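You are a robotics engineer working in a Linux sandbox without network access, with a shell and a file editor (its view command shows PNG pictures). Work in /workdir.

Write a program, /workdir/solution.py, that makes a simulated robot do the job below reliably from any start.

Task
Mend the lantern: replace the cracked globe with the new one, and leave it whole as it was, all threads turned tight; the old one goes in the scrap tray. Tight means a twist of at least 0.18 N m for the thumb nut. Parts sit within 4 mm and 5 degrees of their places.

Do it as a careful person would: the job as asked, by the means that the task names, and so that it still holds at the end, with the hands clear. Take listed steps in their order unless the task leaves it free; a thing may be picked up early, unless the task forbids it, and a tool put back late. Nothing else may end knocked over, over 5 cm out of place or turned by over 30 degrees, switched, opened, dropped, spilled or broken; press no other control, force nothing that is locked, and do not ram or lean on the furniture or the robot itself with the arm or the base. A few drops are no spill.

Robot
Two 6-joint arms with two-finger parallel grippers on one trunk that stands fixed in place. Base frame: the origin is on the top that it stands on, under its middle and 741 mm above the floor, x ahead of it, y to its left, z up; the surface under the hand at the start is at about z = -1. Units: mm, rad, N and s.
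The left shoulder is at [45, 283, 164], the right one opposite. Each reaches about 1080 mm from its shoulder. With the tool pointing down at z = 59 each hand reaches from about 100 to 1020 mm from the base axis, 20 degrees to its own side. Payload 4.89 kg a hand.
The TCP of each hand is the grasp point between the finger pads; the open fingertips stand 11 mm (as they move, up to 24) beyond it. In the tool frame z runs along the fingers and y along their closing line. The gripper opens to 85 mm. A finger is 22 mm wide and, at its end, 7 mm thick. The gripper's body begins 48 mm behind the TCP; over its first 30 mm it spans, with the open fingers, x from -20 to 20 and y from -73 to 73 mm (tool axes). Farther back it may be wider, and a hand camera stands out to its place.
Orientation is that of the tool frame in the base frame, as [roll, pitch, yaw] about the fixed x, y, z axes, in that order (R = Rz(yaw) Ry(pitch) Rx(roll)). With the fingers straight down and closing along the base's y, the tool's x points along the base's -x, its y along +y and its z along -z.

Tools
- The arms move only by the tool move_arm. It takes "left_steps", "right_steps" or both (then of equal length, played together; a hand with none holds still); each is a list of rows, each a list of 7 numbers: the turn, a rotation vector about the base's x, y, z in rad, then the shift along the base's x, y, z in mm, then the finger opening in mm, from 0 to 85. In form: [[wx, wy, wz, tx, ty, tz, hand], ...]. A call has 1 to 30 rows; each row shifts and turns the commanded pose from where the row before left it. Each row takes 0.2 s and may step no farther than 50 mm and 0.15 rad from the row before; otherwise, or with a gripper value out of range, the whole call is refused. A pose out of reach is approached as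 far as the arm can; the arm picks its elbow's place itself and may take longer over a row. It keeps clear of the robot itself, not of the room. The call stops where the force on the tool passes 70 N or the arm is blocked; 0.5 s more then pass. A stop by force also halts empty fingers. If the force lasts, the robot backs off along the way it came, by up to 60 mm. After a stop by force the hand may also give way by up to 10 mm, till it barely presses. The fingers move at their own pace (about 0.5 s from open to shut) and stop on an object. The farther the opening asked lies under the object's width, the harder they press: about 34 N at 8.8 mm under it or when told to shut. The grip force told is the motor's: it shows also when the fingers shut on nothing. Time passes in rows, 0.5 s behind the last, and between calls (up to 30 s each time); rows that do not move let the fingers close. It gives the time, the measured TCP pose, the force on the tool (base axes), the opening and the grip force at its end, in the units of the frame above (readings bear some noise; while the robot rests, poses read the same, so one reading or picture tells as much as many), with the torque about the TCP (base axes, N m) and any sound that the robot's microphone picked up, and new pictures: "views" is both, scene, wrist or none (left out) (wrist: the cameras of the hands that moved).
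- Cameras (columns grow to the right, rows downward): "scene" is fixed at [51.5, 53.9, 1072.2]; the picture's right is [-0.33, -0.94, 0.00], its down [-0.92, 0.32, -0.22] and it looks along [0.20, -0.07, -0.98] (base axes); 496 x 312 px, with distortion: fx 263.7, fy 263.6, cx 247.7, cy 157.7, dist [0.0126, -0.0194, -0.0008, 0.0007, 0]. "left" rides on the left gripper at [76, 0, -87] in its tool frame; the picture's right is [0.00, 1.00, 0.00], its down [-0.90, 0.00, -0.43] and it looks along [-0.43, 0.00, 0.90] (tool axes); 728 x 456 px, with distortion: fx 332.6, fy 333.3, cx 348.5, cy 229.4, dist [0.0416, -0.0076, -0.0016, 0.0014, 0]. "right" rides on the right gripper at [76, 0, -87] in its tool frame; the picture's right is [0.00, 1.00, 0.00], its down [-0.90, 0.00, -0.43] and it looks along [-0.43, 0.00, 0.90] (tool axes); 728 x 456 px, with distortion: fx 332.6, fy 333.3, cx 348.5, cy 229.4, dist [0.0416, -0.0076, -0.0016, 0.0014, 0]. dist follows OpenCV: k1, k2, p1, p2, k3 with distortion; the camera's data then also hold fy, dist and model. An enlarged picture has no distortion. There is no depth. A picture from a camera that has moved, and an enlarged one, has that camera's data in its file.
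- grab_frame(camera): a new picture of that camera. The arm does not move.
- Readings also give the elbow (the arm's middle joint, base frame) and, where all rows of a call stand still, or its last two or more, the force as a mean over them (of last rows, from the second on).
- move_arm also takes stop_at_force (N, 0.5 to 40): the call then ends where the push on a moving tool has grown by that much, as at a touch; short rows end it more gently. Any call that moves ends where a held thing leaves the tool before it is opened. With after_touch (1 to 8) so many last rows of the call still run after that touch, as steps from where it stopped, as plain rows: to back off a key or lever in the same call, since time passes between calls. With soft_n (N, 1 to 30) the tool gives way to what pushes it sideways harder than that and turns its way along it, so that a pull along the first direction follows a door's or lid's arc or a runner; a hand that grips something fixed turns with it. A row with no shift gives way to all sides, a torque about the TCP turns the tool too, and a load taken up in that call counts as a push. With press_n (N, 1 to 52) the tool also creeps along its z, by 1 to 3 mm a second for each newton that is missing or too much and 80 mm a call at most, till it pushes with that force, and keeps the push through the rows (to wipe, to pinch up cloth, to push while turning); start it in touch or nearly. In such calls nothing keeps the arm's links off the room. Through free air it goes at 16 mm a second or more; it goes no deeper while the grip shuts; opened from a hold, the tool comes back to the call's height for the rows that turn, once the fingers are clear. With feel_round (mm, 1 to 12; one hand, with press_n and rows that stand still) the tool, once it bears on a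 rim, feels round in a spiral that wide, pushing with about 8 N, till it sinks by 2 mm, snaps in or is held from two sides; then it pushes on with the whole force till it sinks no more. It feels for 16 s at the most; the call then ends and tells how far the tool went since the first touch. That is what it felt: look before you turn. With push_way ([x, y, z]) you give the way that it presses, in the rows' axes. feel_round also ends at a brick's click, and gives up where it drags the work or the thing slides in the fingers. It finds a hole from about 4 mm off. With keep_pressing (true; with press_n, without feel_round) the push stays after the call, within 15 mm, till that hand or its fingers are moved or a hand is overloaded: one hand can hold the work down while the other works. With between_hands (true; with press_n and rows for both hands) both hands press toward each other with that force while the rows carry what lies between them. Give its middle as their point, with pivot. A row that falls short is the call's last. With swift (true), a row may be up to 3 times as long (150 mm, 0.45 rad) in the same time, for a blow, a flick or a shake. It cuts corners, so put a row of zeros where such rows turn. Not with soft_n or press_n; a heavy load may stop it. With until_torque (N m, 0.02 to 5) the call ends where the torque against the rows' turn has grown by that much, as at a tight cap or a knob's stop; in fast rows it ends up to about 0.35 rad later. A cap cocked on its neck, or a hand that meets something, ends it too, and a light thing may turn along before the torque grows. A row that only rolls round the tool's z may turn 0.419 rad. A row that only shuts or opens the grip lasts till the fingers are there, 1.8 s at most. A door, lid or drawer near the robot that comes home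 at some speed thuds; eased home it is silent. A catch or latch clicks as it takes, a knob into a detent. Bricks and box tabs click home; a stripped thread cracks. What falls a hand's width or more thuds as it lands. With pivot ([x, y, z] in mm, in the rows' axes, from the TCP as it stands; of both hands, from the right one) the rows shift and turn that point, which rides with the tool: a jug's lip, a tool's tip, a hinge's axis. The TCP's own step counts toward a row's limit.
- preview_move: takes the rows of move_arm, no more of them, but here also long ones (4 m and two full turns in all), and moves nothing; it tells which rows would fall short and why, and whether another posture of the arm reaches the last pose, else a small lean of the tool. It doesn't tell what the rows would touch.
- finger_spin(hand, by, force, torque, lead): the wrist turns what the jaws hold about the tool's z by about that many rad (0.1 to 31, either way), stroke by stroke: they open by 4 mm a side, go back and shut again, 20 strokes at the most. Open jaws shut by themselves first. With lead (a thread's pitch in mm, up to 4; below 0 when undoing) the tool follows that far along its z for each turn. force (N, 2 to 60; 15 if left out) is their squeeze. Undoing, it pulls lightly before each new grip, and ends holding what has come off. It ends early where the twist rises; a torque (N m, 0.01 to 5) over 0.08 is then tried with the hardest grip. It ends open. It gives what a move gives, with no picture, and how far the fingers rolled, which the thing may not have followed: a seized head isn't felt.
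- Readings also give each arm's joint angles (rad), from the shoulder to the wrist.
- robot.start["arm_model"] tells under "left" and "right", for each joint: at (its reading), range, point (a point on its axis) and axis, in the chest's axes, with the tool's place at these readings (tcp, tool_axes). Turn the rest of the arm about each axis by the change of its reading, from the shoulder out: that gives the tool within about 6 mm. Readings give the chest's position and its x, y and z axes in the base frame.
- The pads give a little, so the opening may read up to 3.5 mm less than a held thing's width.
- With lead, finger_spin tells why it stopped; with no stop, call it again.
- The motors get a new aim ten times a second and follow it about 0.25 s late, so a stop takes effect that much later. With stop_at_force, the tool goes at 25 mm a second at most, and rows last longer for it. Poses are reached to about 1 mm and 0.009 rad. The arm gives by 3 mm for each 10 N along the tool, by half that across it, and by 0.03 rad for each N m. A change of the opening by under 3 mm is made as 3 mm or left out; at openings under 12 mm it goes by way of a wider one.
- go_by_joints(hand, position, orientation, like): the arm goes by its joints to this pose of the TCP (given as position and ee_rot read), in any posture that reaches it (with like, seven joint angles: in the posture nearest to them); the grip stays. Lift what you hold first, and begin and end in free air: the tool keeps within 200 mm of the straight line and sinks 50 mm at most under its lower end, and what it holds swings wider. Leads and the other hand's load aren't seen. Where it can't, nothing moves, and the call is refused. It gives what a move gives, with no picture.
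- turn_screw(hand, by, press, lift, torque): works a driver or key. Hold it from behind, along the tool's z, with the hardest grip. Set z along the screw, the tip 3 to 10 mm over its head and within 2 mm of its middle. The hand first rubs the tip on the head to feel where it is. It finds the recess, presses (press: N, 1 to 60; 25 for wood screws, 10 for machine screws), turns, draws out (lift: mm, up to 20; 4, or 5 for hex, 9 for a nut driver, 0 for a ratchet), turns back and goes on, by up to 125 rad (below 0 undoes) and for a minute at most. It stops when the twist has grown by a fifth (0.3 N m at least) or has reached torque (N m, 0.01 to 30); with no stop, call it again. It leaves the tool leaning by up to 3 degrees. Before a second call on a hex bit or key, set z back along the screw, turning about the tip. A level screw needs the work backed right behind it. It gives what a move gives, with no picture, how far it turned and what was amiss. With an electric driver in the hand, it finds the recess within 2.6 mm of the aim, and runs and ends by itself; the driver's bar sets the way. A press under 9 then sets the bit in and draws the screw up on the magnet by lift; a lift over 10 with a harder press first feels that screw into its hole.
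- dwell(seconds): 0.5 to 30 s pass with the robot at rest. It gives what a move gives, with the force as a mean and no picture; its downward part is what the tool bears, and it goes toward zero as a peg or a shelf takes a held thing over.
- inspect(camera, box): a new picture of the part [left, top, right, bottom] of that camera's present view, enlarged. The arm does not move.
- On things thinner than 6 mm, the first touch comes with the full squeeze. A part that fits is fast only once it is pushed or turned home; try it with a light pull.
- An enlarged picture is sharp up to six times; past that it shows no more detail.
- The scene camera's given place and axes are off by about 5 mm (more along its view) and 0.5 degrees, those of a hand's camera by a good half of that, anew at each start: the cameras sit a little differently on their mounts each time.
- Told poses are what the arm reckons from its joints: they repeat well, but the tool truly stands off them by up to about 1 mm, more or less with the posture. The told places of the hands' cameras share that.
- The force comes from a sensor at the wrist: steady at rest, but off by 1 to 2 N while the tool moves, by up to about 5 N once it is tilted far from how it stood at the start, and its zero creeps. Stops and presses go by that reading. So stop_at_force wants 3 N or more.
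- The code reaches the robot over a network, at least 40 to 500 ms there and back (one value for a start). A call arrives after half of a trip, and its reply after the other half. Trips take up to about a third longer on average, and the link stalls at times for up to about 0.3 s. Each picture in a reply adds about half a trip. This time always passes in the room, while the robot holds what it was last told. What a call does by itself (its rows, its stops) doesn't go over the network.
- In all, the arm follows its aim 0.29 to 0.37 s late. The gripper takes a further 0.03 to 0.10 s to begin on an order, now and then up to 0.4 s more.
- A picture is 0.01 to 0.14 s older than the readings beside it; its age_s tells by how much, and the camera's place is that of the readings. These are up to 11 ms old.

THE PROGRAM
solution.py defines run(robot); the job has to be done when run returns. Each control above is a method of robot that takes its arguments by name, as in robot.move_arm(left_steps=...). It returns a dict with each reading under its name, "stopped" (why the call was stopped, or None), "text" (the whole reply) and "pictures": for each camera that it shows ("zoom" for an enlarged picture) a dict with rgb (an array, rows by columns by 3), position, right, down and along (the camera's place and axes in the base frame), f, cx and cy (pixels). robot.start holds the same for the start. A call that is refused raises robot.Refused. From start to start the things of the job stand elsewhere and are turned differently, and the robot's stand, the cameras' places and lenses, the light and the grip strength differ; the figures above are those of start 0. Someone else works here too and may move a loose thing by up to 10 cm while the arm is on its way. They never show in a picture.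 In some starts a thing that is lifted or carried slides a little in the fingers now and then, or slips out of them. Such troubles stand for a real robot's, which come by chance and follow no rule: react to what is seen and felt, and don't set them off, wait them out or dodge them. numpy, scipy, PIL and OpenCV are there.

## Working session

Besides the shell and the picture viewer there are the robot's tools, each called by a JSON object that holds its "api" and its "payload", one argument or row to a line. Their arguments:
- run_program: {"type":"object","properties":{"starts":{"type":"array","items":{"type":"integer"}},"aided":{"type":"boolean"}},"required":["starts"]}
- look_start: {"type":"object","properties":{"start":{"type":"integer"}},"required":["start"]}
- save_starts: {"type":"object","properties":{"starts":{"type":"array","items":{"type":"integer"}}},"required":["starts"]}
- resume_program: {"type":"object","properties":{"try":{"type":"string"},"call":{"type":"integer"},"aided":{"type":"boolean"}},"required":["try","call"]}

Start 0 reads:
clock: 0.0
left_position: [508.2, 237.1, 383.4]
left_ee_rot: [3.141, 0.0, 3.141]
left_ft_force: [0.1, 0.1, 0.1]
left_torque: [-0.02, 0.01, 0.0]
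left_finger_gap: 85.1
left_grip_force: 0.1
left_joint angles: [0.106, -0.059, 0.0, 1.536, 1.477, 1.571, 0.106]
left_elbow: [33.9, 416.0, 588.0]
right_position: [515.8, -220.6, 388.0]
right_ee_rot: [-3.141, 0.0, -3.141]
right_ft_force: [0.0, -0.2, 0.2]
right_torque: [0.02, 0.01, 0.01]
right_finger_gap: 85.1
right_grip_force: 0.1
right_joint angles: [0.14, -0.024, 0.0, 1.491, 1.466, 1.571, 0.14]
right_elbow: [48.0, -415.2, 588.9]
chest position: [-0.2, 0.2, 164.0]
chest axes: [[1.0, 0.0, 0.0], [0.0, 1.0, 0.0], [0.0, 0.0, 1.0]]
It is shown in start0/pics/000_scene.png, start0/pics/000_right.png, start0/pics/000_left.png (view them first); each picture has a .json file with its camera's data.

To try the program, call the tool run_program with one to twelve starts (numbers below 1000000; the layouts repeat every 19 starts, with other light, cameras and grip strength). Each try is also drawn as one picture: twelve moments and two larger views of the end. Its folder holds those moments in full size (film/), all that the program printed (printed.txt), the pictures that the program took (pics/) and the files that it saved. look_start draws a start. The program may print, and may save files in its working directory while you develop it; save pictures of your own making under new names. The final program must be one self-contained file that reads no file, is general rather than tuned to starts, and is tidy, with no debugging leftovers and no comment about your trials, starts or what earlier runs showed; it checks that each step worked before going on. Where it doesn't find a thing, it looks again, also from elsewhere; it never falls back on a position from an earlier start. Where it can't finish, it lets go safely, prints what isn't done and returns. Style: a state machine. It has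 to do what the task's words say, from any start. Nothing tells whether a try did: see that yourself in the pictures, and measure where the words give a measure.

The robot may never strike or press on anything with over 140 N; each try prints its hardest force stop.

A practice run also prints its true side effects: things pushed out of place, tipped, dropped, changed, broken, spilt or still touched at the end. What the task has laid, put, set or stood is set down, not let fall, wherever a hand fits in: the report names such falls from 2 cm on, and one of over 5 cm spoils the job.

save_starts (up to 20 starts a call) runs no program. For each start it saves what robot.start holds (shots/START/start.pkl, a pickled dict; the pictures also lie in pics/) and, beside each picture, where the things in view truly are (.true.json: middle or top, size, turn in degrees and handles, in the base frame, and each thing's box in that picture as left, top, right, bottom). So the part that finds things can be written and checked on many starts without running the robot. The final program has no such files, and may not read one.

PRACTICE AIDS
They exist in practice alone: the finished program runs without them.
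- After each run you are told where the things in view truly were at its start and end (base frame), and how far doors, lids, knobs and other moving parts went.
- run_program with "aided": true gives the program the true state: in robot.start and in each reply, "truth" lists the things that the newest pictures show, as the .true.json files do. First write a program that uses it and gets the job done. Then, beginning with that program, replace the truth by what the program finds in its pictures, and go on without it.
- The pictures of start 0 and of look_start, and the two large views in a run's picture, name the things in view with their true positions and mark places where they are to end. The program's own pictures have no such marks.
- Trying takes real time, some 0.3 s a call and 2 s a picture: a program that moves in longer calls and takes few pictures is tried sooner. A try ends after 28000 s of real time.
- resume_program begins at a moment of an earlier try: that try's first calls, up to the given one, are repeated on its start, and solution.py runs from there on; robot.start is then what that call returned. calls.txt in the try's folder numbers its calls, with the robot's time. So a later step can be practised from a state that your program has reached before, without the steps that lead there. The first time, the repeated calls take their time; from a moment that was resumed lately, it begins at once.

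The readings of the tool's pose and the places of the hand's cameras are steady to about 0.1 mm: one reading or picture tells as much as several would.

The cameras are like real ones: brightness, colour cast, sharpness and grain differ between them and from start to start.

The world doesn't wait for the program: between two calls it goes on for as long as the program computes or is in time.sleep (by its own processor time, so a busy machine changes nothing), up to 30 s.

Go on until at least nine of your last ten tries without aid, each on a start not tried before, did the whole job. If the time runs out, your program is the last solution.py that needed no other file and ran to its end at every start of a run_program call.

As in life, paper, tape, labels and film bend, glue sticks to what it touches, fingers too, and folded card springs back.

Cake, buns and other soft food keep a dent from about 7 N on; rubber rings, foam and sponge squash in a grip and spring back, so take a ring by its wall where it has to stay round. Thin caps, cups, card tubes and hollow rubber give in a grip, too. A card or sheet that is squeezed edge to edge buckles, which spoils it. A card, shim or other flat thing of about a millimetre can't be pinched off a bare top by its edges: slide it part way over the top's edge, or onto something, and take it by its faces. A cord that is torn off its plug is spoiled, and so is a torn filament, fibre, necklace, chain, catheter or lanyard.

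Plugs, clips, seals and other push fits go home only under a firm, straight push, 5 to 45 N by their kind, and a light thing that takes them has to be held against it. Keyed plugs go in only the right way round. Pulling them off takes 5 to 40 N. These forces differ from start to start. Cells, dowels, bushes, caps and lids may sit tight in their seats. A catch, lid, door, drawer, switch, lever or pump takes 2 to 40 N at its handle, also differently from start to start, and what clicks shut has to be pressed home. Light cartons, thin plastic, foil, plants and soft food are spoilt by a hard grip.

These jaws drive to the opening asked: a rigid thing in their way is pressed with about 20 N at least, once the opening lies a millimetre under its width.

```bash
cd /workdir; ls -laR . | head -50; cat start0/pics/*.json; nproc; python3 -c "import cv2,scipy,numpy;print(cv2.__version__,scipy.__version__,numpy.__version__)"
```

```text
.:
total 16
drwxr-xr-x  4 agent agent 4096 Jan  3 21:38 .
drwxr-xr-x 22 root  root  4096 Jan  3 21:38 ..
drwxr-xr-x  2 agent agent 4096 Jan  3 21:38 pics
drwxr-xr-x  3 agent agent 4096 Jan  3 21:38 start0

./pics:
total 8
drwxr-xr-x 2 agent agent 4096 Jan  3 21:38 .
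drwxr-xr-x 4 agent agent 4096 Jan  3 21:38 ..

./start0:
total 12
drwxr-xr-x 3 agent agent 4096 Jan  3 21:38 .
drwxr-xr-x 4 agent agent 4096 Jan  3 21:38 ..
drwxr-xr-x 2 agent agent 4096 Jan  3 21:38 pics

./start0/pics:
total 1172
drwxr-xr-x 2 agent agent   4096 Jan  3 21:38 .
drwxr-xr-x 3 agent agent   4096 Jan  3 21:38 ..
-rw-r--r-- 1 agent agent    271 Jan  1  1970 000_left.json
-rw-r--r-- 1 agent agent 422281 Jan  1  1970 000_left.png
-rw-r--r-- 1 agent agent    272 Jan  1  1970 000_right.json
-rw-r--r-- 1 agent agent 503053 Jan  1  1970 000_right.png
-rw-r--r-- 1 agent agent    271 Jan  1  1970 000_scene.json
-rw-r--r-- 1 agent agent 248218 Jan  1  1970 000_scene.png
{"position": [431.9, 237.1, 470.4], "right": [-0.0006, 1.0, -0.0006], "down": [0.903, 0.0008, 0.4297], "along": [0.4297, -0.0003, -0.903], "f": 332.6, "cx": 348.5, "cy": 229.4, "fy": 333.3, "dist": [0.0416, -0.0076, -0.0016, 0.0014, 0], "model": "radial", "age_s": 0.101}{"position": [440.4, -220.5, 473.8], "right": [-0.0006, 1.0, 0.0004], "down": [0.9027, 0.0003, 0.4302], "along": [0.4302, 0.0007, -0.9027], "f": 332.6, "cx": 348.5, "cy": 229.4, "fy": 333.3, "dist": [0.0416, -0.0076, -0.0016, 0.0014, 0], "model": "radial", "age_s": 0.097}{"position": [51.5, 53.9, 1072.2], "right": [-0.3319, -0.9433, 0.0], "down": [-0.921, 0.324, -0.2163], "along": [0.204, -0.0718, -0.9763], "f": 263.7, "cx": 247.7, "cy": 157.7, "fy": 263.6, "dist": [0.0126, -0.0194, -0.0008, 0.0007, 0], "model": "radial", "age_s": 0.093}2
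4.12.0 1.16.1 2.3.5
```

View /workdir/start0/pics/000_scene.png

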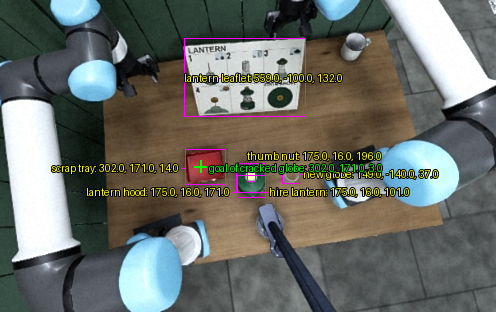

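View /workdir/start0/pics/000_right.png

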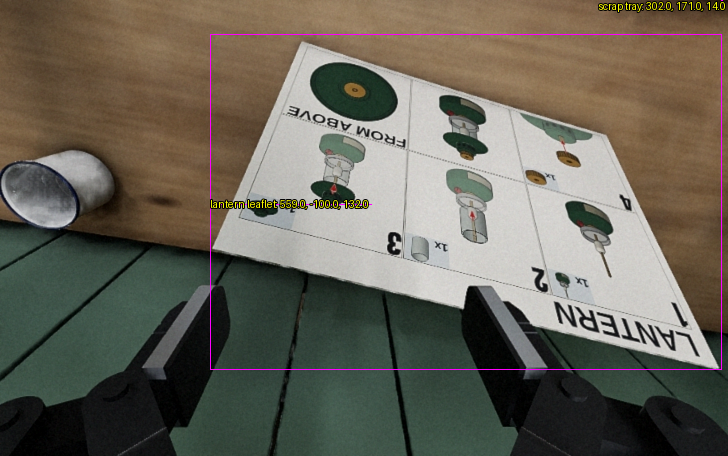

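View /workdir/start0/pics/000_left.png

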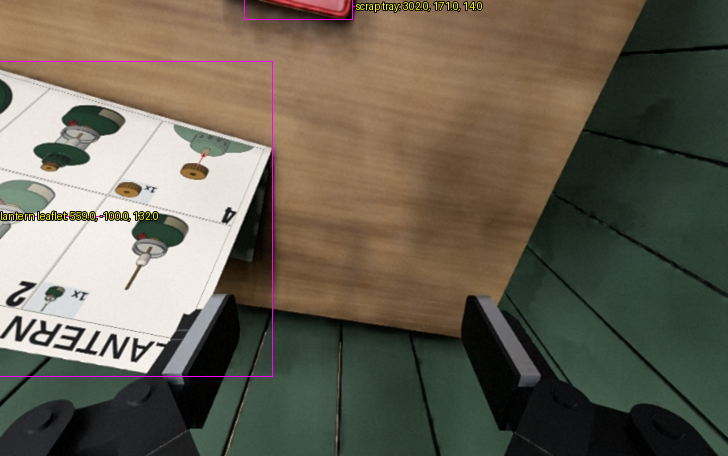

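{"api": "save_starts", "payload": {
  "starts": [0,1,2,3,4,5,6,7,8,9,10,11,12,13,14,15,16,17,18]
}}

```text
shots/0: start.pkl, pics/000_scene.true.json, pics/000_right.true.json, pics/000_left.true.json
shots/1: start.pkl, pics/000_scene.true.json, pics/000_right.true.json, pics/000_left.true.json
shots/2: start.pkl, pics/000_scene.true.json, pics/000_right.true.json, pics/000_left.true.json
shots/3: start.pkl, pics/000_scene.true.json, pics/000_right.true.json, pics/000_left.true.json
shots/4: start.pkl, pics/000_scene.true.json, pics/000_right.true.json, pics/000_left.true.json
shots/5: start.pkl, pics/000_scene.true.json, pics/000_right.true.json, pics/000_left.true.json
shots/6: start.pkl, pics/000_scene.true.json, pics/000_right.true.json, pics/000_left.true.json
shots/7: start.pkl, pics/000_scene.true.json, pics/000_right.true.json, pics/000_left.true.json
shots/8: start.pkl, pics/000_scene.true.json, pics/000_right.true.json, pics/000_left.true.json
shots/9: start.pkl, pics/000_scene.true.json, pics/000_right.true.json, pics/000_left.true.json
shots/10: start.pkl, pics/000_scene.true.json, pics/000_right.true.json, pics/000_left.true.json
shots/11: start.pkl, pics/000_scene.true.json, pics/000_right.true.json, pics/000_left.true.json
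shots/12: start.pkl, pics/000_scene.true.json, pics/000_right.true.json, pics/000_left.true.json
shots/13: start.pkl, pics/000_scene.true.json, pics/000_right.true.json, pics/000_left.true.json
shots/14: start.pkl, pics/000_scene.true.json, pics/000_right.true.json, pics/000_left.true.json
shots/15: start.pkl, pics/000_scene.true.json, pics/000_right.true.json, pics/000_left.true.json
shots/16: start.pkl, pics/000_scene.true.json, pics/000_right.true.json, pics/000_left.true.json
shots/17: start.pkl, pics/000_scene.true.json, pics/000_right.true.json, pics/000_left.true.json
shots/18: start.pkl, pics/000_scene.true.json, pics/000_right.true.json, pics/000_left.true.json
```

```bash
cd /workdir; ls -R shots/0; cat shots/0/pics/*.true.json; python3 -c "
import pickle
s=pickle.load(open('shots/0/start.pkl','rb'))
for k,v in s.items():
    if k=='pictures':
        for c,p in v.items(): print(c,{a:(b if a!='rgb' else b.shape) for a,b in p.items()})
    else: print(k,repr(v))
"
```

```text
shots/0:
pics
start.pkl

shots/0/pics:
000_left.json
000_left.png
000_left.true.json
000_right.json
000_right.png
000_right.true.json
000_scene.json
000_scene.png
000_scene.true.json
{"time_s": 0.0, "things": [{"name": "hire lantern", "centre": [175.0, 16.0, 101.0], "size": [112.0, 112.0, 203.0], "yaw": -162.0, "tilt": 0, "foot_top_z": [-1.0, 202.0]}, {"name": "new globe", "centre": [149.0, -140.0, 37.0], "size": [57.0, 57.0, 75.0], "yaw": -3.0, "tilt": 0, "foot_top_z": [-1.0, 74.0]}, {"name": "lantern hood", "centre": [175.0, 16.0, 171.0], "size": [100.0, 100.0, 34.0], "yaw": -162.0, "tilt": 0, "foot_top_z": [154.0, 188.0]}, {"name": "thumb nut", "centre": [175.0, 16.0, 196.0], "size": [28.0, 28.0, 16.0], "yaw": -162.0, "tilt": 0, "foot_top_z": [188.0, 204.0]}, {"name": "scrap tray inside",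 "top": [302.0, 171.0, 3.0], "size": [140.0, 110.0], "yaw": -101.0}, {"name": "lantern leaflet", "centre": [559.0, -100.0, 132.0], "size": [420.0, 193.0, 265.0], "yaw": -106.0, "tilt": 0, "foot_top_z": [-1.0, 264.0], "box": [-31, 61, 272, 376]}, {"name": "scrap tray", "centre": [302.0, 171.0, 14.0], "size": [150.0, 120.0, 30.0], "yaw": -101.0, "tilt": 0, "foot_top_z": [-1.0, 29.0], "box": [244, -4, 352, 19]}]}{"time_s": 0.0, "things": [{"name": "hire lantern", "centre": [175.0, 16.0, 101.0], "size": [112.0, 112.0, 203.0], "yaw": -162.0, "tilt": 0, "foot_top_z": [-1.0, 202.0]}, {"name": "new globe", "centre": [149.0, -140.0, 37.0], "size": [57.0, 57.0, 75.0], "yaw": -3.0, "tilt": 0, "foot_top_z": [-1.0, 74.0]}, {"name": "lantern hood", "centre": [175.0, 16.0, 171.0], "size": [100.0, 100.0, 34.0], "yaw": -162.0, "tilt": 0, "foot_top_z": [154.0, 188.0]}, {"name": "thumb nut", "centre": [175.0, 16.0, 196.0], "size": [28.0, 28.0, 16.0], "yaw": -162.0, "tilt": 0, "foot_top_z": [188.0, 204.0]}, {"name": "scrap tray inside", "top": [302.0, 171.0, 3.0], "size": [140.0, 110.0], "yaw": -101.0}, {"name": "lantern leaflet", "centre": [559.0, -100.0, 132.0], "size": [420.0, 193.0, 265.0], "yaw": -106.0, "tilt": 0, "foot_top_z": [-1.0, 264.0], "box": [210, 34, 721, 369]}, {"name": "scrap tray", "centre": [302.0, 171.0, 14.0], "size": [150.0, 120.0, 30.0], "yaw": -101.0, "tilt": 0, "foot_top_z": [-1.0, 29.0], "box": [711, -11, 733, -5]}]}{"time_s": 0.0, "things": [{"name": "hire lantern", "centre": [175.0, 16.0, 101.0], "size": [112.0, 112.0, 203.0], "yaw": -162.0, "tilt": 0, "foot_top_z": [-1.0, 202.0], "box": [237, 175, 265, 197]}, {"name": "new globe", "centre": [149.0, -140.0, 37.0], "size": [57.0, 57.0, 75.0], "yaw": -3.0, "tilt": 0, "foot_top_z": [-1.0, 74.0], "box": [282, 167, 299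, 183]}, {"name": "lantern hood", "centre": [175.0, 16.0, 171.0], "size": [100.0, 100.0, 34.0], "yaw": -162.0, "tilt": 0, "foot_top_z": [154.0, 188.0], "box": [236, 163, 265, 192]}, {"name": "thumb nut", "centre": [175.0, 16.0, 196.0], "size": [28.0, 28.0, 16.0], "yaw": -162.0, "tilt": 0, "foot_top_z": [188.0, 204.0], "box": [247, 172, 255, 181]}, {"name": "scrap tray inside", "top": [302.0, 171.0, 3.0], "size": [140.0, 110.0], "yaw": -101.0}, {"name": "lantern leaflet", "centre": [559.0, -100.0, 132.0], "size": [420.0, 193.0, 265.0], "yaw": -106.0, "tilt": 0, "foot_top_z": [-1.0, 264.0], "box": [184, 38, 305, 116]}, {"name": "scrap tray", "centre": [302.0, 171.0, 14.0], "size": [150.0, 120.0, 30.0], "yaw": -101.0, "tilt": 0, "foot_top_z": [-1.0, 29.0], "box": [185, 149, 225, 184]}]}stopped None
text 'clock: 0.0\nleft_position: [508.2, 237.1, 383.4]\nleft_ee_rot: [3.141, 0.0, 3.141]\nleft_ft_force: [0.1, 0.1, 0.1]\nleft_torque: [-0.02, 0.01, 0.0]\nleft_finger_gap: 85.1\nleft_grip_force: 0.1\nleft_joint angles: [0.106, -0.059, 0.0, 1.536, 1.477, 1.571, 0.106]\nleft_elbow: [33.9, 416.0, 588.0]\nright_position: [515.8, -220.6, 388.0]\nright_ee_rot: [-3.141, 0.0, -3.141]\nright_ft_force: [0.0, -0.2, 0.2]\nright_torque: [0.02, 0.01, 0.01]\nright_finger_gap: 85.1\nright_grip_force: 0.1\nright_joint angles: [0.14, -0.024, 0.0, 1.491, 1.466, 1.571, 0.14]\nright_elbow: [48.0, -415.2, 588.9]\nchest position: [-0.2, 0.2, 164.0]\nchest axes: [[1.0, 0.0, 0.0], [0.0, 1.0, 0.0], [0.0, 0.0, 1.0]]'
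clock 0.0
left_position [508.2, 237.1, 383.4]
left_ee_rot [3.141, 0.0, 3.141]
left_ft_force [0.1, 0.1, 0.1]
left_torque [-0.02, 0.01, 0.0]
left_finger_gap 85.1
left_grip_force 0.1
left_joint angles [0.106, -0.059, 0.0, 1.536, 1.477, 1.571, 0.106]
left_elbow [33.9, 416.0, 588.0]
right_position [515.8, -220.6, 388.0]
right_ee_rot [-3.141, 0.0, -3.141]
right_ft_force [0.0, -0.2, 0.2]
right_torque [0.02, 0.01, 0.01]
right_finger_gap 85.1
right_grip_force 0.1
right_joint angles [0.14, -0.024, 0.0, 1.491, 1.466, 1.571, 0.14]
right_elbow [48.0, -415.2, 588.9]
chest position [-0.2, 0.2, 164.0]
chest axes [[1.0, 0.0, 0.0], [0.0, 1.0, 0.0], [0.0, 0.0, 1.0]]
scene {'position': array([  51.5,   53.9, 1072.2]), 'right': array([-0.3319, -0.9433,  0.    ]), 'down': array([-0.921 ,  0.324 , -0.2163]), 'along': array([ 0.204 , -0.0718, -0.9763]), 'f': 263.7, 'cx': 247.7, 'cy': 157.7, 'fy': 263.6, 'dist': array([ 0.0126, -0.0194, -0.0008,  0.0007,  0.    ]), 'model': 'radial', 'age_s': 0.093, 'rgb': (312, 496, 3)}
right {'position': array([ 440.4, -220.5,  473.8]), 'right': array([-6.e-04,  1.e+00,  4.e-04]), 'down': array([9.027e-01, 3.000e-04, 4.302e-01]), 'along': array([ 4.302e-01,  7.000e-04, -9.027e-01]), 'f': 332.6, 'cx': 348.5, 'cy': 229.4, 'fy': 333.3, 'dist': array([ 0.0416, -0.0076, -0.0016,  0.0014,  0.    ]), 'model': 'radial', 'age_s': 0.097, 'rgb': (456, 728, 3)}
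left {'position': array([431.9, 237.1, 470.4]), 'right': array([-6.e-04,  1.e+00, -6.e-04]), 'down': array([9.030e-01, 8.000e-04, 4.297e-01]), 'along': array([ 4.297e-01, -3.000e-04, -9.030e-01]), 'f': 332.6, 'cx': 348.5, 'cy': 229.4, 'fy': 333.3, 'dist': array([ 0.0416, -0.0076, -0.0016,  0.0014,  0.    ]), 'model': 'radial', 'age_s': 0.101, 'rgb': (456, 728, 3)}
arm_model {'left': {'at': [0.10664, -0.05882, 0.00017, 1.53519, 1.47585, 1.57027, 0.10681], 'range': [[-2.96706, 2.96706], [-1.65806, 1.95477], [0.0, 0.0], [0.03491, 2.86234], [-1.15192, 4.76475], [-2.96706, 2.96706], [-3.05433, 3.05433]], 'point': [[60.0, 420.0, 0.0], [45.3, 282.8, 0.0], [45.3, 282.8, 0.0], [34.4, 415.7, 424.3], [422.4, 374.2, 461.3], [408.9, 247.9, 461.3], [508.3, 237.2, 361.3]], 'axis': [[0.0, 0.0, -1.0], [0.1064, 0.9943, 0.0], [0.0, 0.0, 0.0], [0.1064, 0.9943, 0.0], [-0.1064, -0.9943, 0.0], [0.9943, -0.1064, -0.0004], [0.0005, 0.0005, 1.0]], 'slides': [False, False, False, False, False, False, False], 'tcp': [508.2, 237.1, 219.2], 'tool_axes': [[-1.0, -0.0001, 0.0005], [-0.0001, 1.0, -0.0005], [-0.0005, -0.0005, -1.0]]}, 'right': {'at': [0.13963, -0.02513, 0.0, 1.49069, 1.4659, 1.57062, 0.13963], 'range': [[-2.96706, 2.96706], [-1.65806, 1.95477], [0.0, 0.0], [0.03491, 2.86234], [-1.15192, 4.76475], [-2.96706, 2.96706], [-3.05433, 3.05433]], 'point': [[60.0, -420.0, 0.0], [40.8, -283.3, 0.0], [40.8, -283.3, 0.0], [48.5, -414.6, 424.9], [434.5, -360.3, 466.1], [416.8, -234.5, 466.1], [515.9, -220.6, 366.1]], 'axis': [[0.0, 0.0, 1.0], [-0.1392, 0.9903, 0.0], [0.0, 0.0, 0.0], [-0.1392, 0.9903, 0.0], [0.1392, -0.9903, 0.0], [-0.9903, -0.1392, -0.0004], [0.0003, 0.0002, -1.0]], 'slides': [False, False, False, False, False, False, False], 'tcp': [515.9, -220.6, 224.1], 'tool_axes': [[-1.0, 0.0, -0.0003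], [0.0, 1.0, 0.0002], [0.0003, 0.0002, -1.0]]}}
```

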